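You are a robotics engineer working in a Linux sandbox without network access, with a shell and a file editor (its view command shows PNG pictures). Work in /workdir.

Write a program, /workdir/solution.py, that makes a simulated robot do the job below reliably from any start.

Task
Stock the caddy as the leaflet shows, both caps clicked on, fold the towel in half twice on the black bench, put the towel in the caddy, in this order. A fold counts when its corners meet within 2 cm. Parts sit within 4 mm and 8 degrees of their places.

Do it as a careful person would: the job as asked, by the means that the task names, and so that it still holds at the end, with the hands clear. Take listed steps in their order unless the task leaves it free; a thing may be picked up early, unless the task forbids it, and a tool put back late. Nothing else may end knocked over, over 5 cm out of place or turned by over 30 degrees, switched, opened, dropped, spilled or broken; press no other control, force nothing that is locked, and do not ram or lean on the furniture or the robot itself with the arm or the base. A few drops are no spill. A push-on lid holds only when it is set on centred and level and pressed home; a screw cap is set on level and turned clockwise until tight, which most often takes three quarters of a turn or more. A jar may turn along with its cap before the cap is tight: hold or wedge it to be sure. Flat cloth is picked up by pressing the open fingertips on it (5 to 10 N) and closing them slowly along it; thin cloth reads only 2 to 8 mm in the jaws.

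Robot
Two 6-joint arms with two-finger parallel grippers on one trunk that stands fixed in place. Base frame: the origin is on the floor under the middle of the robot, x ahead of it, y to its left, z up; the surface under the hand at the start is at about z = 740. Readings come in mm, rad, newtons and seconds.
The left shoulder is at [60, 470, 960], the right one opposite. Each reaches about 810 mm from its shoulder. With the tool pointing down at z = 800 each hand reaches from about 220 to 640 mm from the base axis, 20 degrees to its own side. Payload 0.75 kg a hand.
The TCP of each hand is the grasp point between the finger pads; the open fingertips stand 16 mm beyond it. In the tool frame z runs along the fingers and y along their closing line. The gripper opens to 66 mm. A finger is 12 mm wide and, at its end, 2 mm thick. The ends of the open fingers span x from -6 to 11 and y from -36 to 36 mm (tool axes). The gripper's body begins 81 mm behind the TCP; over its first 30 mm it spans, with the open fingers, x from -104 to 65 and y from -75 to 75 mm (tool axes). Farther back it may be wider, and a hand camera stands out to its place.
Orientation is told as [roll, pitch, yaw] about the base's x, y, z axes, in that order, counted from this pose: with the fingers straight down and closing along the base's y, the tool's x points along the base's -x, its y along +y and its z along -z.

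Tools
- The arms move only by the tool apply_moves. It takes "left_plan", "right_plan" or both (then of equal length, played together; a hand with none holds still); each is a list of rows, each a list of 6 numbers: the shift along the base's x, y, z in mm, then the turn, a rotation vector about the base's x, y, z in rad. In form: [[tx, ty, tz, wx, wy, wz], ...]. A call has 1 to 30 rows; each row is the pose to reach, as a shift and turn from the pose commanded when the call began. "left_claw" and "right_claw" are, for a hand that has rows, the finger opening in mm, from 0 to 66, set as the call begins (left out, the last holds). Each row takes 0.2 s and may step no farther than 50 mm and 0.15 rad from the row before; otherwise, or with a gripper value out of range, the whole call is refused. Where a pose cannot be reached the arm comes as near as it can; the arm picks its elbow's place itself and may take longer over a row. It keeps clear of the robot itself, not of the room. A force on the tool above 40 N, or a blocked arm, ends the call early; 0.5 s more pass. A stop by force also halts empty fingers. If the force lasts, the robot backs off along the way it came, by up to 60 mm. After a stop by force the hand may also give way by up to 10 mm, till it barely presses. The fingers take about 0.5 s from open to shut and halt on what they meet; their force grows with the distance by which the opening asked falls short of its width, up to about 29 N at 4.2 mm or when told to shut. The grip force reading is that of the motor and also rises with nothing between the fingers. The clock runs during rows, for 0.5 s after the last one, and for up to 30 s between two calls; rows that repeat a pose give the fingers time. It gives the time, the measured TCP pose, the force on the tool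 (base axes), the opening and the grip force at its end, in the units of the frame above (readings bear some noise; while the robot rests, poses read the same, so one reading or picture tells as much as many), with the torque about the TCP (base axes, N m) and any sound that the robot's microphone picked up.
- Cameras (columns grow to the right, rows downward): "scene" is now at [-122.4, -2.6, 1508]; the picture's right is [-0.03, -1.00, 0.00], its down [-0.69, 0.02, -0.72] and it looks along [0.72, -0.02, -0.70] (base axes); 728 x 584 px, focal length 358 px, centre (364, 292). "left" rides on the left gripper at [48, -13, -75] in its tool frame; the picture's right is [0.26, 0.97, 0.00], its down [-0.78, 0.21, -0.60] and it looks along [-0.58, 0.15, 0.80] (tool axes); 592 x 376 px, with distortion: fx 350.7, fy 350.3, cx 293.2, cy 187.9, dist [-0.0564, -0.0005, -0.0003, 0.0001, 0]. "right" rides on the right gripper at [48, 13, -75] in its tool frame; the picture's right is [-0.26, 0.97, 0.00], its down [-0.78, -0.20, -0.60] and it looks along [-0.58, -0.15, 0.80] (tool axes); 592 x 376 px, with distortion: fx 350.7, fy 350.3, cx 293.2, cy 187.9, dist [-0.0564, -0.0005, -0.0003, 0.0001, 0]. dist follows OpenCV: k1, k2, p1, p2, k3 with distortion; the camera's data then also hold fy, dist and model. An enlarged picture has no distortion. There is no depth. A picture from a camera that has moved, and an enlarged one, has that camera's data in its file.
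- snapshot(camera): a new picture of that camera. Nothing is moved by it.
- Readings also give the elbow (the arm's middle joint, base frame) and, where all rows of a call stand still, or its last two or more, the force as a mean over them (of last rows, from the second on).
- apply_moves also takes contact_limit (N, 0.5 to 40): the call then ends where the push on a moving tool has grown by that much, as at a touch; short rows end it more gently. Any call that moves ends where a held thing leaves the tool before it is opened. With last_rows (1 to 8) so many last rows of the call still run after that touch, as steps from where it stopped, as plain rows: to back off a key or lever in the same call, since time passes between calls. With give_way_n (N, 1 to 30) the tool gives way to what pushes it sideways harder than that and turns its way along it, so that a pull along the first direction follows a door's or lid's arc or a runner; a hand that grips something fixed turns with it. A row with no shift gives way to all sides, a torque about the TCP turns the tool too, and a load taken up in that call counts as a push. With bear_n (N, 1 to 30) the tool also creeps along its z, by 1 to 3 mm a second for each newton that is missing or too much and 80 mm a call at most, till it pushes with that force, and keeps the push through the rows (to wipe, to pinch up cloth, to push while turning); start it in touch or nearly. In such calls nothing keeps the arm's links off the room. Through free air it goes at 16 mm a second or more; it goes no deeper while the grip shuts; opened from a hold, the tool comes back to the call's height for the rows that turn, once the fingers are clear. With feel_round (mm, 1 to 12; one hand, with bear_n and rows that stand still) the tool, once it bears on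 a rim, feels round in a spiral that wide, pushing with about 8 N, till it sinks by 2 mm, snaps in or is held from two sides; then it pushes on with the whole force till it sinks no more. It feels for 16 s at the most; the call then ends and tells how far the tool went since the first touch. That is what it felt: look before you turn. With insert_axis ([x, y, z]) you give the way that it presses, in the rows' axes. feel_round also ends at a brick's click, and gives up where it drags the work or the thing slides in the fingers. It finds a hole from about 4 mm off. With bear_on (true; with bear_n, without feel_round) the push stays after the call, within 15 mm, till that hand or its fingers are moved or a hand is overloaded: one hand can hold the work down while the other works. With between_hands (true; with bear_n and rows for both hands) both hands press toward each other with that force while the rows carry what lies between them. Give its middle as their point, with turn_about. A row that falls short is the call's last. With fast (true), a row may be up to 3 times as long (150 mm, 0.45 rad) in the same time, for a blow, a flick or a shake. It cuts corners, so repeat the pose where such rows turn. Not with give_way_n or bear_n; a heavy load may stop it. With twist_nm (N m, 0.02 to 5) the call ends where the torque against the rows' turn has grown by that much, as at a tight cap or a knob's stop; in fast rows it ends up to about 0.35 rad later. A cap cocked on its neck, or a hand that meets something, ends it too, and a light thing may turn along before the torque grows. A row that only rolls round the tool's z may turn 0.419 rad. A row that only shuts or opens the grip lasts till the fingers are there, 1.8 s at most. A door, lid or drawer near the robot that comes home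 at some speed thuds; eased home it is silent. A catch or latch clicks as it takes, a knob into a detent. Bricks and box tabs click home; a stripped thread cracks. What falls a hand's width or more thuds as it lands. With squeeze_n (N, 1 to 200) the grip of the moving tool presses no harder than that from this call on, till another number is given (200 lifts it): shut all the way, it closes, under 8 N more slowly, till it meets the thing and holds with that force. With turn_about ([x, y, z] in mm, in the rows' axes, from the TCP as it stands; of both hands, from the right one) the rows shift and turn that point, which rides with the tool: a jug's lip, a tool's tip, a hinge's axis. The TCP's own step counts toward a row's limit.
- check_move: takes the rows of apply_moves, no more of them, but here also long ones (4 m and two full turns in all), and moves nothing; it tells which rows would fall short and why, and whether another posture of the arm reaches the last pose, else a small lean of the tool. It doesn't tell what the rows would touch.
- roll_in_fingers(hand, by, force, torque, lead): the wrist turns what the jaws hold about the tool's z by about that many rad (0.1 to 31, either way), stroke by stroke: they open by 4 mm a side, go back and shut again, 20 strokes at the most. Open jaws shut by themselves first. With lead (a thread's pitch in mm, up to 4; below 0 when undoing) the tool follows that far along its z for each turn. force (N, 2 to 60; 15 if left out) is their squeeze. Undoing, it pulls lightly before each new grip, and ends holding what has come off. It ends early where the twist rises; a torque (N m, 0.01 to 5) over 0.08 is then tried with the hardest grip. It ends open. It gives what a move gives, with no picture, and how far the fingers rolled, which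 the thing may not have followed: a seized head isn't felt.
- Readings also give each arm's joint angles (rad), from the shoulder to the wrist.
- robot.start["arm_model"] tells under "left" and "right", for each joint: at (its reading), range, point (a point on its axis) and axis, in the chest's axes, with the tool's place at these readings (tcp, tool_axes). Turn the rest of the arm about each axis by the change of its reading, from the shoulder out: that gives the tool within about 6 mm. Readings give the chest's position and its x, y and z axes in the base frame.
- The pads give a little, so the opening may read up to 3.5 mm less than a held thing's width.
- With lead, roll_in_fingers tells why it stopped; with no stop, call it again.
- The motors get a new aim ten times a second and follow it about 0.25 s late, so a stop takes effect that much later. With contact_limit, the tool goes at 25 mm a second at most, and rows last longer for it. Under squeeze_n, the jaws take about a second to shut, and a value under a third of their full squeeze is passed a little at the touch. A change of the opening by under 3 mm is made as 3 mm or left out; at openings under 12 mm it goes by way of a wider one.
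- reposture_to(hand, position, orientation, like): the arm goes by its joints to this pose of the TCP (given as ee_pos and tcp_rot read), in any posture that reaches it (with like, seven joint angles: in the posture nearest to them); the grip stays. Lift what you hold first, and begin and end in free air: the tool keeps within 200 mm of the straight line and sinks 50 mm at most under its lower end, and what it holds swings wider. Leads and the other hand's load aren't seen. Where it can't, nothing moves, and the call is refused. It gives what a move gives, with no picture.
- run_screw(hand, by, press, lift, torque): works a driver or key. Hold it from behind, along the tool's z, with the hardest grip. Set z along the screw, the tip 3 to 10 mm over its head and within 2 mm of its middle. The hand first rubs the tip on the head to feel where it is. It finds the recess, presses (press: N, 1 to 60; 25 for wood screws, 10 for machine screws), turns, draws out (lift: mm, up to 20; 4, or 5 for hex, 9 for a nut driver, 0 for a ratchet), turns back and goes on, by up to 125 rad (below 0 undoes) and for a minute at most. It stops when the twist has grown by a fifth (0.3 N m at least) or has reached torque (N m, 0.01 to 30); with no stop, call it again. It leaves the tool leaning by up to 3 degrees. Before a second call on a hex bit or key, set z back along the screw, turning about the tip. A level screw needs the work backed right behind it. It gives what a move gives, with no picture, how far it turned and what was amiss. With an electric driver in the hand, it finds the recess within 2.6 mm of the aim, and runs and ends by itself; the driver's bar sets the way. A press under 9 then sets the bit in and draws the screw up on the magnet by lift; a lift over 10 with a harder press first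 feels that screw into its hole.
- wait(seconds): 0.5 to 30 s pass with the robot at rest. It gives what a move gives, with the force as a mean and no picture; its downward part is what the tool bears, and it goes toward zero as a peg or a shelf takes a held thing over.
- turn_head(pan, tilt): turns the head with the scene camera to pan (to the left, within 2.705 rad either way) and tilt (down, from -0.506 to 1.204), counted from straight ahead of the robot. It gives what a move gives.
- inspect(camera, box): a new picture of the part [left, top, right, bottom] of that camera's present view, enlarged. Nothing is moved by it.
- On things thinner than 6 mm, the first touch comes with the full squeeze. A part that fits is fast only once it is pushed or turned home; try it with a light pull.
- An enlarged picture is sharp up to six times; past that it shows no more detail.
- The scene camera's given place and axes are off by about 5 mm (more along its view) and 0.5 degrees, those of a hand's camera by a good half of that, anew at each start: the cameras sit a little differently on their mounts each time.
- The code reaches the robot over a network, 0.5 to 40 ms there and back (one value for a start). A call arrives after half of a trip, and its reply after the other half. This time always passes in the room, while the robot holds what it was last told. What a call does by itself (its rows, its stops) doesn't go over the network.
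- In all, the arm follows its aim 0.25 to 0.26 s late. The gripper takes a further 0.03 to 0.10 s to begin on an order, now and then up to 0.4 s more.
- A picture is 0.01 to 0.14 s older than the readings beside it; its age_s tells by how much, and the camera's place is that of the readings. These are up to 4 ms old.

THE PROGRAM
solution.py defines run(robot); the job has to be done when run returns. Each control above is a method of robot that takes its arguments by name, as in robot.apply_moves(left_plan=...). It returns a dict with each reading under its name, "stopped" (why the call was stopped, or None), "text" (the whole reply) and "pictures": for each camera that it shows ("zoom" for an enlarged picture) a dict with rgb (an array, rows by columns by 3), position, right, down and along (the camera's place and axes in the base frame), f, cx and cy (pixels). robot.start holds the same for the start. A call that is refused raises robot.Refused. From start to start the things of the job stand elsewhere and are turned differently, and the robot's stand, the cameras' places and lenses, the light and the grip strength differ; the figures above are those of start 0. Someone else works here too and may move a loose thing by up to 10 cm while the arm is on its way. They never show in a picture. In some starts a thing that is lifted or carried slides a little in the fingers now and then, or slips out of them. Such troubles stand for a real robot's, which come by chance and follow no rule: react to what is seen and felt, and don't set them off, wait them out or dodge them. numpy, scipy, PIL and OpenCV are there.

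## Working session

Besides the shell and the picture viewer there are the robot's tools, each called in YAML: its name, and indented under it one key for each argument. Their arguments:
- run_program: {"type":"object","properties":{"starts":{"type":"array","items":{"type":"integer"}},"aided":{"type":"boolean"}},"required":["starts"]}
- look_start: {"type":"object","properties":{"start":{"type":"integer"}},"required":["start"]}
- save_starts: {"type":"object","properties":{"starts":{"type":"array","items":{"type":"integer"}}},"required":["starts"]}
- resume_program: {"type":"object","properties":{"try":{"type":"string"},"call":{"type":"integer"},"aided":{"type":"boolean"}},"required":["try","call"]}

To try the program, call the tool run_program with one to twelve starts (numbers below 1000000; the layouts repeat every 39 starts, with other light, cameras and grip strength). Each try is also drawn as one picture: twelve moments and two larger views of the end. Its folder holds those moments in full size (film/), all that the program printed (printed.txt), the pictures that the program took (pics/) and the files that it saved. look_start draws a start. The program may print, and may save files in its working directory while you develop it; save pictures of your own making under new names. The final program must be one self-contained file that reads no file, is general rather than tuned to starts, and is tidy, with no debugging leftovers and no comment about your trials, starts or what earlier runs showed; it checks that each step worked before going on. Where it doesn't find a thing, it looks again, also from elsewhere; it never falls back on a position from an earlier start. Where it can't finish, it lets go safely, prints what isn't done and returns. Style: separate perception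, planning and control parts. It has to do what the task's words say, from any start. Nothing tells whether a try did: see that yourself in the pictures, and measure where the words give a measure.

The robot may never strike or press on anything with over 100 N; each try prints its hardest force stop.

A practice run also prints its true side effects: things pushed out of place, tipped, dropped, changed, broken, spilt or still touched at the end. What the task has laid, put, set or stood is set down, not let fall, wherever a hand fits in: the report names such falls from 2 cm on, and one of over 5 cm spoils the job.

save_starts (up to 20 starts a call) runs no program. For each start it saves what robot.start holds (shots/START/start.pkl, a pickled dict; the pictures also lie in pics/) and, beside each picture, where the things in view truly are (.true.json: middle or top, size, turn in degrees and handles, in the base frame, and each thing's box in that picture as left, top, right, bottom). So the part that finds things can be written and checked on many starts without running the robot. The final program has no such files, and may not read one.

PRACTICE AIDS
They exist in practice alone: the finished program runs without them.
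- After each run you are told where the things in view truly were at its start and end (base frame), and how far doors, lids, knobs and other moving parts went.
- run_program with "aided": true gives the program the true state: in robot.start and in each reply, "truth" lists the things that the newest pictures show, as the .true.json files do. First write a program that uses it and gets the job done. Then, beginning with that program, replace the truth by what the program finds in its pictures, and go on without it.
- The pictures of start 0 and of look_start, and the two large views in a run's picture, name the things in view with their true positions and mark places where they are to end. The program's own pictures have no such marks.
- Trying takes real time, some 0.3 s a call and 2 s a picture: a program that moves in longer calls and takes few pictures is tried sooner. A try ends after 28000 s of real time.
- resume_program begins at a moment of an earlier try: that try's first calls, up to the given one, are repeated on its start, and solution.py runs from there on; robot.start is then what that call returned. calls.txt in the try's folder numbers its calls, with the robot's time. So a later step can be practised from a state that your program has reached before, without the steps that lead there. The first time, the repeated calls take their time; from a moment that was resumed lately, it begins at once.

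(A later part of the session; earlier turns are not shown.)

resume_program:
  try: "027_start23"
  call: 342
  aided: true

```text
start 23: the program ran to its end; ended at 361 s after 28 calls; force stops 0; side effects: caddy cap1 is still touched; caddy towel is still touched; picture: runs/029_start23/film.png
truly, at the start (base frame, mm): round brush middle [291.0, 258.0, 768.0], turned -108.0 degrees; red tape roll middle [744.0, 230.0, 749.0], turned -55.0 degrees; blue tape roll middle [450.0, 245.0, 749.0], turned 56.0 degrees; waste bag roll middle [440.0, 438.0, 770.0], turned -33.0 degrees; peg cap middle [629.0, 247.0, 748.0], turned -99.0 degrees; peg cap middle [562.0, 209.0, 748.0], turned -4.0 degrees; towel middle [432.0, -39.0, 743.0], its own corners [[295.0, 180.0, 743.0], [267.0, -221.0, 743.0], [563.0, -251.0, 743.0], [590.0, 150.0, 743.0]], 100% lying open; black bench top [564.0, -30.0, 740.0], turned 0.0 degrees; caddy top [410.0, -375.0, 744.0], turned -90.0 degrees; caddy middle [448.0, -375.0, 790.0], turned -90.0 degrees
truly, at the end (base frame, mm): round brush middle [569.0, -304.0, 780.0], turned -160.0 degrees; red tape roll middle [570.0, -381.0, 779.0], turned -142.0 degrees; blue tape roll middle [570.0, -381.0, 798.0], turned -17.0 degrees; waste bag roll middle [569.0, -450.0, 800.0], turned -85.0 degrees; peg cap middle [570.0, -450.0, 840.0], turned 172.0 degrees; peg cap middle [360.0, -6.0, 750.0], turned -34.0 degrees; towel middle [338.0, -92.0, 740.0], its own corners [[247.0, 29.0, 619.0], [268.0, -268.0, 743.0], [553.0, -200.0, 743.0], [336.0, 11.0, 743.0]], 65% lying open; black bench top [564.0, -30.0, 740.0], turned 0.0 degrees; caddy top [408.0, -375.0, 744.0], turned -90.0 degrees; caddy middle [446.0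, -376.0, 790.0], turned -90.0 degrees
0 [354.3, 4.9, 776.2] [1.0, -3.4, 2.6] ([267.0, -221.0, 743.0], 746.0) [([752.0, 768.0], 0)]
1 [354.2, 4.9, 774.6] [0.3, -1.5, 3.4] ([267.0, -221.0, 743.0], 746.0) [([750.0, 767.0], 0)]
2 [354.0, 5.2, 772.8] [2.2, -2.6, 2.9] ([267.0, -221.0, 743.0], 746.0) [([748.0, 765.0], 0)]
3 [353.9, 6.0, 769.4] [-0.9, 1.8, 2.9] ([267.0, -221.0, 743.0], 746.0) [([745.0, 761.0], 0)]
4 [354.1, 5.6, 768.8] [-0.5, 0.6, 4.5] ([267.0, -221.0, 743.0], 746.0) [([744.0, 761.0], 0)]
5 [354.2, 5.6, 768.3] [-2.3, 3.1, 5.4] ([267.0, -221.0, 743.0], 746.0) [([744.0, 760.0], 0)]
6 [354.4, 5.6, 768.1] [-4.3, 5.4, 7.1] ([267.0, -221.0, 743.0], 746.0) [([744.0, 760.0], 0)]
7 [361.7, 8.7, 767.3] [-1.9, 5.4, 8.3] ([266.0, -252.0, 743.0], 759.0) [([743.0, 759.0], 0)]
8 [362.6, 8.4, 767.2] [0.4, 2.8, 8.6] ([268.0, -268.0, 743.0], 774.0) [([743.0, 759.0], 1)]
9 [363.4, 8.2, 765.9] [-0.7, 4.5, 9.0] ([268.0, -268.0, 743.0], 776.0) [([742.0, 758.0], 1)]
10 [363.7, 7.8, 765.5] [-1.4, 4.8, 10.5] ([268.0, -268.0, 743.0], 775.0) [([741.0, 758.0], 1)]
11 [364.3, 6.2, 766.0] [-2.5, 6.1, 12.0] ([268.0, -268.0, 743.0], 775.0) [([741.0, 758.0], 1)]
12 [364.5, 5.2, 765.9] [-1.4, 5.3, 13.5] ([268.0, -268.0, 743.0], 775.0) [([741.0, 758.0], 1)]
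13 [365.2, 2.2, 765.8] [-2.4, 5.0, 14.1] ([268.0, -268.0, 743.0], 776.0) [([741.0, 759.0], 2)]
```

```bash
cd /workdir; cat runs/029*/printed.txt
```

```text
0 [354.3, 4.9, 776.2] [1.0, -3.4, 2.6] ([267.0, -221.0, 743.0], 746.0) [([752.0, 768.0], 0)]
1 [354.2, 4.9, 774.6] [0.3, -1.5, 3.4] ([267.0, -221.0, 743.0], 746.0) [([750.0, 767.0], 0)]
2 [354.0, 5.2, 772.8] [2.2, -2.6, 2.9] ([267.0, -221.0, 743.0], 746.0) [([748.0, 765.0], 0)]
3 [353.9, 6.0, 769.4] [-0.9, 1.8, 2.9] ([267.0, -221.0, 743.0], 746.0) [([745.0, 761.0], 0)]
4 [354.1, 5.6, 768.8] [-0.5, 0.6, 4.5] ([267.0, -221.0, 743.0], 746.0) [([744.0, 761.0], 0)]
5 [354.2, 5.6, 768.3] [-2.3, 3.1, 5.4] ([267.0, -221.0, 743.0], 746.0) [([744.0, 760.0], 0)]
6 [354.4, 5.6, 768.1] [-4.3, 5.4, 7.1] ([267.0, -221.0, 743.0], 746.0) [([744.0, 760.0], 0)]
7 [361.7, 8.7, 767.3] [-1.9, 5.4, 8.3] ([266.0, -252.0, 743.0], 759.0) [([743.0, 759.0], 0)]
8 [362.6, 8.4, 767.2] [0.4, 2.8, 8.6] ([268.0, -268.0, 743.0], 774.0) [([743.0, 759.0], 1)]
9 [363.4, 8.2, 765.9] [-0.7, 4.5, 9.0] ([268.0, -268.0, 743.0], 776.0) [([742.0, 758.0], 1)]
10 [363.7, 7.8, 765.5] [-1.4, 4.8, 10.5] ([268.0, -268.0, 743.0], 775.0) [([741.0, 758.0], 1)]
11 [364.3, 6.2, 766.0] [-2.5, 6.1, 12.0] ([268.0, -268.0, 743.0], 775.0) [([741.0, 758.0], 1)]
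12 [364.5, 5.2, 765.9] [-1.4, 5.3, 13.5] ([268.0, -268.0, 743.0], 775.0) [([741.0, 758.0], 1)]
13 [365.2, 2.2, 765.8] [-2.4, 5.0, 14.1] ([268.0, -268.0, 743.0], 776.0) [([741.0, 759.0], 2)]
```

```bash
cd /workdir; wc -l src/*.py; cat mk3.sh mk2.sh
```

```text
    73 src/a_geom.py
    59 src/b_view.py
   194 src/c_fit.py
    42 src/d_hand.py
    59 src/dev.py
   223 src/e_things.py
    63 src/f_eyes.py
    70 src/k_kin.py
   153 src/m_plan.py
    93 src/old_e_things.py
   168 src/old_p_ctl.py
   175 src/p_ctl.py
   453 src/q_parts.py
     7 src/x_a.py
    31 src/x_b.py
    73 src/x_c.py
    74 src/x_d.py
    21 src/x_dir.py
    44 src/x_fold1.py
    15 src/x_g.py
    57 src/x_lib.py
    78 src/x_mid.py
    21 src/x_p.py
    35 src/x_pinch.py
    49 src/x_pk.py
    16 src/x_s.py
    31 src/x_scoop.py
     5 src/x_w.py
  2382 total
#!/bin/bash
cd /workdir; ./mk2.sh a_geom b_view c_fit d_hand e_things f_eyes dev k_kin m_plan p_ctl q_parts "$@"; python3 -m pyflakes solution.py 2>/dev/null | head
#!/bin/bash
cd /workdir; f=""; for a in "$@"; do f="$f src/$a.py"; done; cat $f > solution.py; python3 -m py_compile solution.py; rm -rf /tmp/var_*; date
```

```bash
cd /workdir; cat src/a_geom.py src/b_view.py src/c_fit.py src/d_hand.py
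```

```text
"""Stocks the clean-up caddy, folds the towel twice and lays it in the caddy.

Lengths are in mm, angles in rad, places in the robot's base frame.
The file has four parts: geometry, perception, planning and control.
"""
import copy

import cv2
import numpy as np
from scipy.spatial.transform import Rotation

# ======================================================================
# Geometry
# ======================================================================

UP = np.array([0.0, 0.0, 1.0])
TOOL_DOWN = np.diag([-1.0, 1.0, -1.0])
SIDES = {"left": 1.0, "right": -1.0}


class Failure(Exception):
    """A step cannot be done."""


def vec(*values):
    return np.array(values, float)


def norm(v):
    return float(np.linalg.norm(v))


def unit(v):
    return np.asarray(v, float) / max(norm(v), 1e-9)


def turn(w):
    """Rotation matrix of a rotation vector."""
    return cv2.Rodrigues(np.asarray(w, float))[0]


def turn_of(matrix):
    """Rotation vector of a rotation matrix."""
    return Rotation.from_matrix(matrix).as_rotvec()


def turn_between(a, b):
    """The smallest rotation that takes direction a to direction b."""
    axis = np.cross(unit(a), unit(b))
    return turn(unit(axis) * np.arctan2(norm(axis), unit(a) @ unit(b)))


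def heading(v):
    return float(np.arctan2(v[1], v[0]))


def along(angle):
    return vec(np.cos(angle), np.sin(angle), 0.0)


def wrap(angle):
    return (angle + np.pi) % (2 * np.pi) - np.pi


def at_height(point, z):
    return vec(point[0], point[1], z)


def tool_axes(yaw, lean=0.0, roll=0.0):
    """Tool orientation: the fingers lean toward the heading yaw and close across it."""
    return turn([0, 0, yaw]) @ turn([0, -lean, 0]) @ turn([roll, 0, 0]) @ TOOL_DOWN


# ======================================================================
# Perception
# ======================================================================

class View:
    """A picture together with its camera."""

    def __init__(self, picture, balance=(1.0, 1.0, 1.0)):
        self.eye = np.array(picture["position"], float)
        self.axes = turn(turn_of(np.array([picture["right"], picture["down"], picture["along"]], float).T))
        self.focal = vec(picture["f"], picture.get("fy", picture["f"]))
        self.centre = vec(picture["cx"], picture["cy"])
        self.bend = np.array(picture.get("dist", [0.0, 0.0]), float)[:2]
        self.size = np.array(picture["rgb"].shape[1::-1])
        self.rgb = cv2.GaussianBlur(picture["rgb"].astype(np.float32) * np.float32(balance), (0, 0), 0.8)
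        self.tones = np.sqrt(self.rgb + 4)
        self.hue, self.saturation, self.value = cv2.split(cv2.cvtColor(self.rgb, cv2.COLOR_RGB2HSV))
        self.hidden = np.zeros(self.hue.shape, np.float32)

    def swell(self, flat):
        square = np.minimum((flat ** 2).sum(-1, keepdims=True), 2.5)
        return 1 + self.bend[0] * square + self.bend[1] * square ** 2

    def project(self, points):
        local = (np.asarray(points, float) - self.eye) @ self.axes
        flat = local[..., :2] / np.maximum(local[..., 2:], 1.0)
        return flat * self.swell(flat) * self.focal + self.centre

    def rays(self, pixels):
        flat = bent = (np.asarray(pixels, float) - self.centre) / self.focal
        for _ in range(4):
            flat = bent / self.swell(flat)
        return np.concatenate([flat, np.ones_like(flat[..., :1])], -1) @ self.axes.T

    def at_level(self, pixels, z):
        """Where the rays through these pixels meet a level plane."""
        rays = self.rays(pixels)
        return self.eye + rays * (z - self.eye[2]) / np.minimum(rays[..., 2:], -1e-3)

    def scale(self, point):
        """Pixels to a mm at this point."""
        return self.focal[0] / max((point - self.eye) @ self.axes[:, 2], 20.0)

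    def shows(self, pixels, margin=3):
        return ((pixels > margin) & (pixels < self.size - margin)).all(-1)

    @staticmethod
    def sample(image, pixels):
        grid = (pixels - 0.5).astype(np.float32).reshape(len(pixels), -1, 2)
        values = cv2.remap(image, grid, None, cv2.INTER_LINEAR, borderMode=cv2.BORDER_REPLICATE)
        return values.reshape(pixels.shape[:-1] + image.shape[2:])

    def tint(self, low, high, least_saturation, least_value=22.0):
        """From 0 to 1, how well each pixel's hue lies between low and high degrees."""
        away = np.abs((self.hue - (low + high) / 2 + 180) % 360 - 180) - (high - low) / 2
        return (np.clip(0.5 - away / 4, 0, 1) * np.clip(0.5 + (self.saturation - least_saturation) / 0.1, 0, 1)
                * np.clip(0.5 + (self.value - least_value) / 10, 0, 1))


class Pose:
    """Where a thing's own frame lies."""

    def __init__(self, origin, axes=None):
        self.origin = np.array(origin, float)
        self.axes = np.eye(3) if axes is None else axes

    def __call__(self, points):
        return np.asarray(points, float) @ self.axes.T + self.origin

    def __matmul__(self, other):
        return Pose(self(other.origin), self.axes @ other.axes)

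    def inverse(self):
        return Pose(-self.axes.T @ self.origin, self.axes.T)

    def shifted(self, shift):
        return Pose(self.origin + shift, self.axes)

    def turned(self, rotation, pivot):
        return Pose(rotation @ (self.origin - pivot) + pivot, rotation @ self.axes)

    @property
    def tilt(self):
        return float(np.arccos(np.clip(self.axes[2, 2], -1, 1)))


def edge_line(a, b, spacing=5.0):
    """Points along a straight edge, each with its direction."""
    a, b = np.array(a, float), np.array(b, float)
    count = max(2, int(norm(b - a) / spacing))
    shares = (np.arange(count)[:, None] + 0.5) / count
    return np.hstack([a + (b - a) * shares, np.tile(unit(b - a), (count, 1))])


def edge_ring(centre, radius, count, first=0.0, last=2 * np.pi):
    """Points along a level arc, each with its direction."""
    angles = first + (last - first) * (np.arange(count) + 0.5) / count
    outward = np.stack([np.cos(angles), np.sin(angles), 0 * angles], 1)
    return np.hstack([centre + radius * outward, np.sign(last - first) * np.cross(UP, outward)])


def edge_pixels(view, edges, pose):
    """Where edge points fall in the picture, and the unit normals to their right."""
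    pixels = view.project(pose(edges[:, :3]))
    ahead = view.project(pose(edges[:, :3] + 0.05 * edges[:, 3:])) - pixels
    ahead /= np.linalg.norm(ahead, axis=1, keepdims=True) + 1e-12
    return pixels, np.stack([-ahead[:, 1], ahead[:, 0]], 1)


def in_plain_sight(view, pixels):
    return view.shows(pixels) & (view.sample(view.hidden, pixels[:, None])[:, 0] < 0.01)


def find_edges(view, pixels, normals, width, likeness=None):
    """The best edge within so many pixels along each normal, and whether there is one.

    With a likeness map, edges count more where it falls off along the normal.
    """
    steps = np.arange(-width - 1, width + 1.01, 0.5)
    line = pixels[:, None] + steps[:, None] * normals[:, None]
    aside = np.arange(-2, 3)[:, None] * (normals[:, ::-1] * [1, -1])[:, None, None]
    tones = view.sample(view.tones, line[:, :, None] + aside).mean(2)
    slope = np.linalg.norm(tones[:, 2:] - tones[:, :-2], axis=2)
    steps, line = steps[2:-2], line[:, 2:-2]
    before, here, after = slope[:, :-2], slope[:, 1:-1], slope[:, 2:]
    merit = (here >= before) & (here > after) & (here > 0.08)
    merit = merit * np.minimum(here, 0.6) * np.exp(-(steps / width) ** 2)
    if likeness is not None:
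        step = 3 * normals[:, None]
        merit *= 0.25 + np.clip(view.sample(likeness, line - step) - view.sample(likeness, line + step), -0.2, 1)
    best = (np.arange(len(pixels)), merit.argmax(1))
    bend = np.minimum(before[best] - 2 * here[best] + after[best], -1e-9)
    found = line[best] + np.clip(0.25 * (before[best] - after[best]) / bend, -0.5, 0.5)[:, None] * normals
    return found, (merit[best] > 0) & in_plain_sight(view, found)


def fit_pose(view, model, guess, pivot, widths, slack, likeness=None):
    """Lay a model's edges on the picture's; gives the pose and how many edge points agree.

    model(eye) gives the edges as seen from there. slack is how far the guess may be off:
    three turns about the pivot, then three shifts.
    """
    pose, change = guess, np.zeros(6)
    centre = guess(pivot)

    def changed(by):
        return guess.turned(turn(by[:3]), centre).shifted(by[3:])

    agreeing = seen = 0
    for width in widths:
        edges = model(pose.inverse()(view.eye))
        pixels, normals = edge_pixels(view, edges, pose)
        sighted = in_plain_sight(view, pixels)
        seen = int(sighted.sum())
        if seen < 8:
            return guess, 0, seen
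        found, good = find_edges(view, pixels[sighted], normals[sighted], width, likeness)
        points, found, normals = edges[sighted, :3][good], found[good], normals[sighted][good]

        def misses(by):
            return ((view.project(changed(by)(points)) - found) * normals).sum(1)

        for _ in range(3):
            miss = misses(change)
            slopes = np.stack([(misses(change + 1e-4 * row) - miss) / 1e-4 for row in np.eye(6)], 1)
            weights = 1 / ((0.3 * width) ** 2 + miss ** 2) / 4
            prior = 1 / np.square(slack)
            change = change - np.linalg.solve(slopes.T @ (slopes * weights[:, None]) + np.diag(prior),
                                              slopes.T @ (weights * miss) + prior * change)
        pose = changed(change)
        agreeing = int((np.abs(misses(change)) < 1.2).sum())
    return pose, agreeing, seen


def grid(*spans, step):
    """All shifts within these half spans along x, y and z."""
    ticks = [step * np.arange(-int(span / step), int(span / step) + 1) for span in spans]
    return np.stack(np.meshgrid(*ticks), -1).reshape(-1, 3)


def contrasts(view, edges, pose, shifts, likeness, depth):
    """For each shift of the pose, how much the likeness falls off across the edges, 1 at best."""
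    normals = edge_pixels(view, edges, pose)[1] * max(2.0, depth * view.scale(pose(edges[:, :3].mean(0))))
    pixels = view.project(pose(edges[:, :3]) + shifts[:, None])
    sighted = view.shows(pixels) & (view.sample(view.hidden, pixels) < 0.01)
    fall = view.sample(likeness, pixels - normals) - view.sample(likeness, pixels + normals)
    if fall.ndim == 3:
        fall = np.linalg.norm(fall, axis=2)
    return (np.clip(fall, -1, 1) * sighted).sum(1) / np.maximum(sighted.sum(1), 0.5 * len(edges))


def search_pose(view, edges, guess, spans, step, likeness):
    """The shift of a guess at which the edges enclose the likeness best, and that contrast."""
    shifts = grid(*spans, step=step)
    scores = contrasts(view, edges, guess, shifts, likeness, 0.8 * step)
    return guess.shifted(shifts[scores.argmax()]), float(scores.max())


class Solid:
    """A round thing, as convex pieces that each have a profile of (radius, height)."""

    def __init__(self, pieces, core=0.0):
        self.core = core
        self.radius = max(radius for piece in pieces for radius, _ in piece)
        self.height = max(height for piece in pieces for _, height in piece)
        self.middle = vec(0, 0, self.height / 2)
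        self.clouds = [np.vstack([edge_ring(vec(0, 0, height), radius, 60)[:, :3] for radius, height in piece])
                       for piece in pieces]

    def flatten(self, points, eye):
        """Points as seen from the eye, on a plane through the middle."""
        sight = unit(self.middle - eye)
        right = unit(np.cross(sight, vec(0.013, 0.007, 1)))
        local = (points - eye) @ np.array([right, np.cross(sight, right), sight]).T
        return np.float32(local[:, :2] / np.maximum(local[:, 2:], 1) * norm(self.middle - eye))

    def hulls(self, eye):
        """Each piece's outline as a closed run of points."""
        return [cloud[cv2.convexHull(self.flatten(cloud, eye), returnPoints=False, clockwise=True)[:, 0]]
                for cloud in self.clouds]

    def covers(self, points, eye, hulls):
        """Which points lie within the given outlines, as seen from the eye."""
        flat, within = self.flatten(points, eye), np.zeros(len(points), bool)
        for hull in hulls:
            corners = self.flatten(hull, eye)
            sides, offsets = np.roll(corners, -1, 0) - corners, flat[:, None] - corners
            within |= (sides[:, 0] * offsets[..., 1] - sides[:, 1] * offsets[..., 0] < 0).all(1)
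        return within

    def edges(self, eye):
        """The outline and the rim of the core, running so that the body lies to the left."""
        hulls, runs = self.hulls(eye), []
        for i, hull in enumerate(hulls):
            hull = np.vstack([hull, hull[:1]])
            marks = np.r_[0, np.cumsum(np.linalg.norm(np.diff(self.flatten(hull, eye), axis=0), axis=1))]
            stations = np.linspace(0, marks[-1], 64, endpoint=False)
            behind, here, ahead = (np.stack([np.interp((stations + step) % marks[-1], marks, column)
                                             for column in hull.T], 1) for step in (-1, 0, 1))
            runs.append(np.hstack([here, (ahead - behind) / 2])[~self.covers(here, eye, hulls[:i] + hulls[i + 1:])])
        if self.core and not 0 < eye[2] < self.height:
            above = eye[2] > 0
            runs.append(edge_ring(vec(0, 0, self.height * above), self.core, 32, 0, 2 * np.pi * (-1 if above else 1)))
        return np.vstack(runs)


def rounded(radius, low, high, below, above):
    """Profile of a cylinder whose lower and upper edges are rounded by these radii."""
    angles = np.linspace(0, np.pi / 2, 5)
    return ([(radius - below * (1 - np.sin(a)), low + below * (1 - np.cos(a))) for a in angles[:5 if below else 1]]
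            + [(radius - above * (1 - np.cos(a)), high - above * (1 - np.sin(a))) for a in angles[:5 if above else 1]])


def finger_corners(opening, side):
    """A finger's outline in the tool frame, as the hand camera sees it: outer edge, tip, inner edge."""
    corners = np.array([[15.4, 17.8, -20.0], [8.5, 0.5, 16.3], [-1.5, 0.15, 15.3], [-20.8, 5.7, -35.0]])
    return (corners + [0, opening / 2, 0]) * [1, side, 1]


def finger_edges(opening):
    runs = []
    for side in (-1, 1):
        corners = finger_corners(opening, side)[::side]
        runs += [edge_line(a, b, min(2.6, norm(b - a) / 7))[1:-1] for a, b in zip(corners, corners[1:])]
    return np.vstack(runs)


def find_mount(view, tool, opening):
    """Where the fingers appear in the tool frame: the error of the hand camera's given place."""
    edges, darkness = finger_edges(opening), -2 * np.log(view.value + 10)
    rough, contrast = search_pose(view, edges, tool, (8, 8, 10), 1.3, darkness)
    pose, agreeing, seen = fit_pose(view, lambda eye: edges, rough, vec(48, 0, -75), (5, 4, 3, 3),
                                    [0.005] * 3 + [3.0] * 3, darkness)
    return tool.inverse() @ pose if contrast > 0.6 and agreeing > 0.6 * seen else None


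def hide_fingers(view, tool, opening):
    for side in (-1, 1):
        outer, near, far, inner = finger_corners(opening, side)
        wedge = [outer, near, far, inner, inner + [0, 0, -12], inner + [5, 60 * side, -12], outer + [6, 45 * side, 0]]
        pixels = np.int32(view.project(tool(wedge)))
        cv2.fillPoly(view.hidden, [pixels], 1.0)
        cv2.polylines(view.hidden, [pixels], True, 1.0, 9)


def grey_balance(picture):
    """Gains that take out a camera's colour cast."""
    view = View(picture)
    greys = view.rgb[(view.saturation < 0.22) & (view.value > 35) & (view.value < 160)]
    if len(greys) < 500:
        return np.ones(3)
    grey = np.median(greys, 0)
    return np.clip(grey.mean() / grey, 0.88, 1.12)
```

```bash
cd /workdir; cat src/e_things.py src/f_eyes.py
```

```text
BENCH = 740.0
TOWEL_THICKNESS = 6.0


class Kind:
    """A kind of part: its shape, its colour, its width in the jaws and the fingertips' height on it."""

    def __init__(self, name, solid, tint, width, tips):
        self.name, self.solid, self.tint = name, solid, tint
        self.width, self.tips = width, tips

    def likeness(self, view):
        if self.tint:
            return view.tint(*self.tint)
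        return 2.2 * np.log(view.rgb.min(2) + 5)

    def mask(self, view):
        if self.tint:
            return view.tint(*self.tint) > 0.5
        return (view.saturation < 0.2) & (view.value > max(110.0, 1.5 * np.percentile(view.value, 30)))


TAPE = Solid([rounded(26.5, 0, 19, 0, 0)], core=17.8)
BRUSH = Kind("brush", Solid([rounded(15.9, 38.2, 56, 5, 5), rounded(22, 16.4, 30.4, 0.3, 4.8)]), (20, 40, 0.28), 31, 36)
RED_TAPE = Kind("red tape", TAPE, (-20, 22, 0.3), 53, 6)
BLUE_TAPE = Kind("blue tape", TAPE, (205, 250, 0.3), 53, 6)
BAG_ROLL = Kind("bag roll", Solid([rounded(15.7, 0, 60, 0, 0)], core=7.9), (64, 152, 0.22), 31, 32)
CAP = Kind("cap", Solid([rounded(19, 0, 16.2, 0, 3.6)]), None, 37, 5)


class Sighting:
    """A fitted pose, with how well the picture bears it out."""

    def __init__(self, kind, pose, contrast, agreeing, seen):
        self.kind, self.pose, self.contrast, self.seen = kind, pose, contrast, seen
        self.share = agreeing / max(seen, 1)
        self.quality = self.share * min(contrast, 1.0)
        self.sure = self.share > 0.6 and self.contrast > 0.45 and seen > 20

    @property
    def foot(self):
        return self.pose.origin


def fit_part(view, kind, guess, spans, slack):
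    """Look for a part around a guess; slack is for its tilt, its place and its height."""
    solid, likeness = kind.solid, kind.likeness(view)
    rough = search_pose(view, solid.edges(guess.inverse()(view.eye)), guess, spans, 2.0, likeness)[0]
    width = max(5.0, 3.2 * view.scale(rough(solid.middle)))
    tilt, aside, height = slack
    pose, agreeing, seen = fit_pose(view, solid.edges, rough, solid.middle, np.geomspace(width, 3, 5).tolist() + [3],
                                    [tilt] * 3 + [aside, aside, height], likeness)
    contrast = contrasts(view, solid.edges(pose.inverse()(view.eye)), pose, np.zeros((1, 3)), likeness, 1.5)[0]
    return Sighting(kind, pose, float(contrast), agreeing, seen)


def hide_part(view, kind, pose):
    for hull in kind.solid.hulls(pose.inverse()(view.eye)):
        pixels = np.int32(view.project(pose(hull)))
        cv2.fillPoly(view.hidden, [pixels], 1.0)
        cv2.polylines(view.hidden, [pixels], True, 1.0, 11)


def patches(view, mask, z, least, most):
    """Middles, at this height, of a mask's patches that measure between these areas."""
    mask = cv2.morphologyEx(np.uint8(mask & (view.hidden == 0)), cv2.MORPH_OPEN, np.ones((3, 3), np.uint8))
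    _, _, stats, centres = cv2.connectedComponentsWithStats(mask)
    middles = view.at_level(centres[1:] + 0.5, z)
    return [middle for middle, area in zip(middles, stats[1:, cv2.CC_STAT_AREA])
            if least < area / view.scale(middle) ** 2 < most]


def find_parts(view, kind, ground):
    """Standing parts of one kind, the best seen first; ground(point) is the height there, or None."""
    solid, found = kind.solid, []
    size = 2 * solid.radius * max(solid.height, solid.radius)
    for middle in patches(view, kind.mask(view), BENCH + 0.6 * solid.height, 0.12 * size, 4 * size):
        level = ground(middle)
        if level is not None:
            guess = Pose(at_height(view.at_level(view.project(middle), level + 0.6 * solid.height), level))
            sighting = fit_part(view, kind, guess, (26, 26, 0), (0.01, 8, 0.3))
            if sighting.share > 0.4 and sighting.contrast > 0.25:
                found.append(sighting)
    found.sort(key=lambda sighting: -sighting.quality)
    return [a for i, a in enumerate(found) if all(norm(a.foot - b.foot) > 2 * solid.radius - 8 for b in found[:i])]


def largest_outline(mask):
    """The pixels round a mask's largest patch, or None."""
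    mask = cv2.morphologyEx(np.uint8(mask), cv2.MORPH_OPEN, np.ones((3, 3), np.uint8))
    contours = cv2.findContours(mask, cv2.RETR_EXTERNAL, cv2.CHAIN_APPROX_NONE)[0]
    best = max(contours, key=cv2.contourArea, default=None)
    return None if best is None or cv2.contourArea(best) < 400 else best[:, 0] + 0.5


def enclosing_box(points):
    """Middle, lengthwise direction, length and width of the smallest level box round these points."""
    a, b, c, _ = np.c_[cv2.boxPoints(cv2.minAreaRect(np.float32(points[:, :2]))), np.zeros(4)]
    short, long = sorted([b - a, c - b], key=norm)
    return at_height((a + c) / 2, BENCH), unit(long), norm(long), norm(short)


# The caddy's frame has its origin on the bench under the middle of the tray, and x toward the pegs.
RIM, TRAY_FLOOR = 30.0, 4.0
TRAY_HALF = vec(117, 100)
WELL, THICK_PEG, THIN_PEG = vec(162.4, 72, RIM), vec(162.4, -4, RIM), vec(162.4, -74.6, RIM)
STUD = Solid([[(3.6, 0), (3.6, 7), (2.6, 8)]])
PEGS = [(Solid([[(15, 0), (15, 38.5), (13.5, 40)]]), THICK_PEG), (STUD, at_height(THICK_PEG, 70)),
        (Solid([[(5.7, 0), (5.7, 60.5), (4.7, 61.5)]]), THIN_PEG), (STUD, at_height(THIN_PEG, 91.5))]
RIM_LINES = [((-125, -105.9), (116, -105.9)), ((125, -108), (200.5, -108)), ((200.5, -108), (200.5, 108)),
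             ((200.5, 108), (125, 108)), ((116, 105.9), (-125, 105.9)), ((-125, 105.9), (-125, -105.9)),
             ((122.1, -100), (122.1, 100))]
RIM_EDGES = np.vstack([edge_line((*a, RIM), (*b, RIM), 3.5)[1:-1] for a, b in RIM_LINES] + [edge_ring(WELL, 23.5, 40)])


class Seat:
    """A part's place in the caddy; top is the height of the rim or stud that it goes over."""

    def __init__(self, name, kind, place, height, top):
        self.name, self.kind, self.foot, self.top = name, kind, at_height(place, height), top


LEAFLET = [Seat("the brush in the well", BRUSH, WELL, 12, RIM),
           Seat("the red tape on the thick peg", RED_TAPE, THICK_PEG, 30, 78),
           Seat("the blue tape on the thick peg", BLUE_TAPE, THICK_PEG, 49, 78),
           Seat("the bag roll on the thin peg", BAG_ROLL, THIN_PEG, 30, 99.5),
           Seat("a cap on the thin peg", CAP, THIN_PEG, 91.5, 99.5),
           Seat("a cap on the thick peg", CAP, THICK_PEG, 70, 78)]


def caddy_edges(eye, filled):
    """The caddy's edges that are seen from the eye, past its pegs and the parts on the filled seats."""
    runs = [RIM_EDGES] + [solid.edges(eye - foot)[::1 if solid.height > 20 else 3] + np.r_[foot, 0, 0, 0]
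                          for solid, foot in PEGS]
    owners = np.repeat(np.arange(-1, len(PEGS)), [len(run) for run in runs])
    edges = np.vstack(runs)
    hidden = np.zeros(len(edges), bool)
    for i, (solid, foot) in enumerate(PEGS + [(seat.kind.solid, seat.foot) for seat in filled]):
        under = (edges[:, 2] < foot[2] + solid.height - 0.5) & (owners != i)
        hidden[under] |= solid.covers(edges[under, :3] - foot, eye - foot, solid.hulls(eye - foot))
    return edges[~hidden]


def fit_caddy(view, filled, guess, pivot, span, slack):
    """Look for the caddy within span of a guess; slack is for its tilt, its turn, its place and its height."""
    edges = caddy_edges(guess.inverse()(view.eye), filled)
    edges = edges[view.shows(view.project(guess(edges[:, :3])), -60)]
    if len(edges) < 20:
        return Sighting(None, guess, 0.0, 0, 0)
    rough, contrast = search_pose(view, edges[::2], guess, (span, span, 0), 2.0, view.tones / 0.7)
    width = max(6.0, 4 * view.scale(guess(pivot)))
    tilt, yaw, aside, height = slack
    pose, agreeing, seen = fit_pose(view, lambda eye: caddy_edges(eye, filled), rough, pivot,
                                    np.geomspace(width, 3, 6).tolist() + [2.5],
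                                    [tilt, tilt, yaw, aside, aside, height], caddy_tint(view))
    return Sighting(None, pose, contrast, agreeing, seen)


def caddy_tint(view):
    return view.tint(165, 203, 0.25)


def guess_caddy(view):
    """The caddy's rough pose, both ways round."""
    outline = largest_outline(caddy_tint(view) > 0.5)
    if outline is None:
        return []
    count = max(1, int(9 * view.scale(view.at_level(outline.mean(0), BENCH))))
    body = np.zeros(view.hue.shape, np.uint8)
    cv2.fillPoly(body, [np.int32(outline)], 1)
    outline = largest_outline(cv2.morphologyEx(body, cv2.MORPH_OPEN, np.ones((2 * count + 1,) * 2, np.uint8)))
    if outline is None:
        return []
    middle, lengthwise, _, _ = enclosing_box(view.at_level(outline, BENCH + 0.8 * RIM))
    return [Pose(middle - 38 * way, turn(heading(way) * UP)) for way in (lengthwise, -lengthwise)]


def towel_tint(view):
    return view.tint(39, 60, 0.45)


def hide_towel(view):
    view.hidden[cv2.dilate(np.uint8(towel_tint(view) > 0.5), np.ones((9, 9), np.uint8)) > 0] = 1.0


class Towel:
    """The outline of the towel, lying so many layers thick."""

    def __init__(self, view, layers=1, base=BENCH):
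        pixels = largest_outline(towel_tint(view) > 0.5)
        if pixels is None:
            raise Failure("the towel is not to be seen")
        self.top = base + layers * TOWEL_THICKNESS
        outline = view.at_level(pixels, self.top)
        outward = np.cross(np.roll(outline, -6, 0) - np.roll(outline, 6, 0), UP)
        outward *= np.sign(((outline - outline.mean(0)) * outward).sum())
        facing = ((view.eye - outline) * outward).sum(1) > 0
        outline[facing] = view.at_level(pixels[facing], base + 1.5)
        self.outline = outline * [1, 1, 0] + self.top * UP
        self.polygon = np.float32(self.outline[:, :2])
        self.area = cv2.contourArea(self.polygon)
        middle, lengthwise, self.length, self.width = enclosing_box(self.outline)
        self.middle = at_height(middle, self.top)
        self.left = max([lengthwise, -lengthwise, np.cross(UP, lengthwise), np.cross(lengthwise, UP)], key=lambda v: v[1])
        self.ahead = np.cross(self.left, UP)

    def corner(self, ahead, left):
        """The corner that lies farthest that way; each sign is 1 or -1."""
        return self.outline[np.argmax(self.outline @ (ahead * self.ahead + left * self.left))]

    def depth(self, point):
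        """How far inside the outline a point lies; below 0 outside."""
        return cv2.pointPolygonTest(self.polygon, (float(point[0]), float(point[1])), True)

    def edge(self, point, way, half_width=8.0):
        """Where the line through a point leaves the towel, going this way."""
        offsets = self.outline - point
        near = (np.abs(offsets @ np.cross(UP, way)) < half_width) & ((self.outline - self.middle) @ way > 0)
        if not near.any():
            raise Failure("the towel's edge is not where it should be")
        return at_height(point + np.median(offsets[near] @ way) * way, self.top)


class Eyes:
    """The three cameras, with their colour casts and the hand cameras' mounting errors taken out."""

    def __init__(self, rig):
        self.rig = rig
        pictures = {name: rig.readings.get("pictures", {}).get(name) or self.picture(name) for name in ("scene", *SIDES)}
        self.balance = {name: grey_balance(picture) for name, picture in pictures.items()}
        self.whole = View(pictures["scene"])
        self.mounts = {}

    def picture(self, camera):
        return self.rig.call("snapshot", camera=camera)["pictures"][camera]

    def scene(self, low, high):
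        """The scene camera's view of the box between two corners, enlarged."""
        corners = [(x, y, z) for x in (low[0], high[0]) for y in (low[1], high[1]) for z in (low[2], high[2])]
        pixels = self.whole.project(corners)
        first = np.clip(pixels.min(0), 0, self.whole.size - 40)
        last = np.clip(pixels.max(0), first + 40, self.whole.size)
        picture = self.rig.call("inspect", camera="scene", box=[int(v) for v in (*first, *last)])["pictures"]["zoom"]
        return View(picture, self.balance["scene"])

    def around(self, point, half, height=60.0):
        return self.scene(point - [half, half, 0], point + [half, half, height])

    def hand(self, arm, skew=np.eye(3)):
        """A hand camera's view, the fingers blanked; skew is how the hand is turned from its reading."""
        view = View(self.picture(arm.side), self.balance[arm.side])
        position, rotation = arm.pose()
        read, view.tool = Pose(position, rotation), Pose(position, skew @ rotation)
        if self.mounts.get(arm) is None:
            self.mounts[arm] = find_mount(view, read, arm.opening)
            dev_log("mount", arm.side, self.mounts[arm] and self.mounts[arm].origin)  # dev
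        fix = view.tool @ (self.mounts[arm] or Pose(np.zeros(3))).inverse() @ read.inverse()
        view.eye, view.axes = fix(view.eye), fix.axes @ view.axes
        hide_fingers(view, view.tool, arm.opening)
        return view


class Offset:
    """How far an arm's readings lie from the scene camera's, learned where both have seen a part."""

    def __init__(self):
        self.places, self.shifts = [], []

    def learn(self, seen, read):
        if norm(read - seen) < 45:
            self.places.append(seen)
            self.shifts.append(read - seen)

    def __call__(self, point):
        """A point of the scene camera's, as the arm reads it."""
        if not self.places:
            return point
        shifts = np.array(self.shifts)
        usual = np.linalg.norm(shifts - np.median(shifts, 0), axis=1) < 16
        if not usual.any():
            return point
        places = np.vstack([np.array(self.places)[usual], point])
        kinship = 100 + 64 * np.exp(-np.square(places[:, None] - places).sum(2) / (2 * 350.0 ** 2))
        return point + kinship[-1, :-1] @ np.linalg.solve(kinship[:-1, :-1] + 2 * np.eye(usual.sum()), shifts[usual])
```

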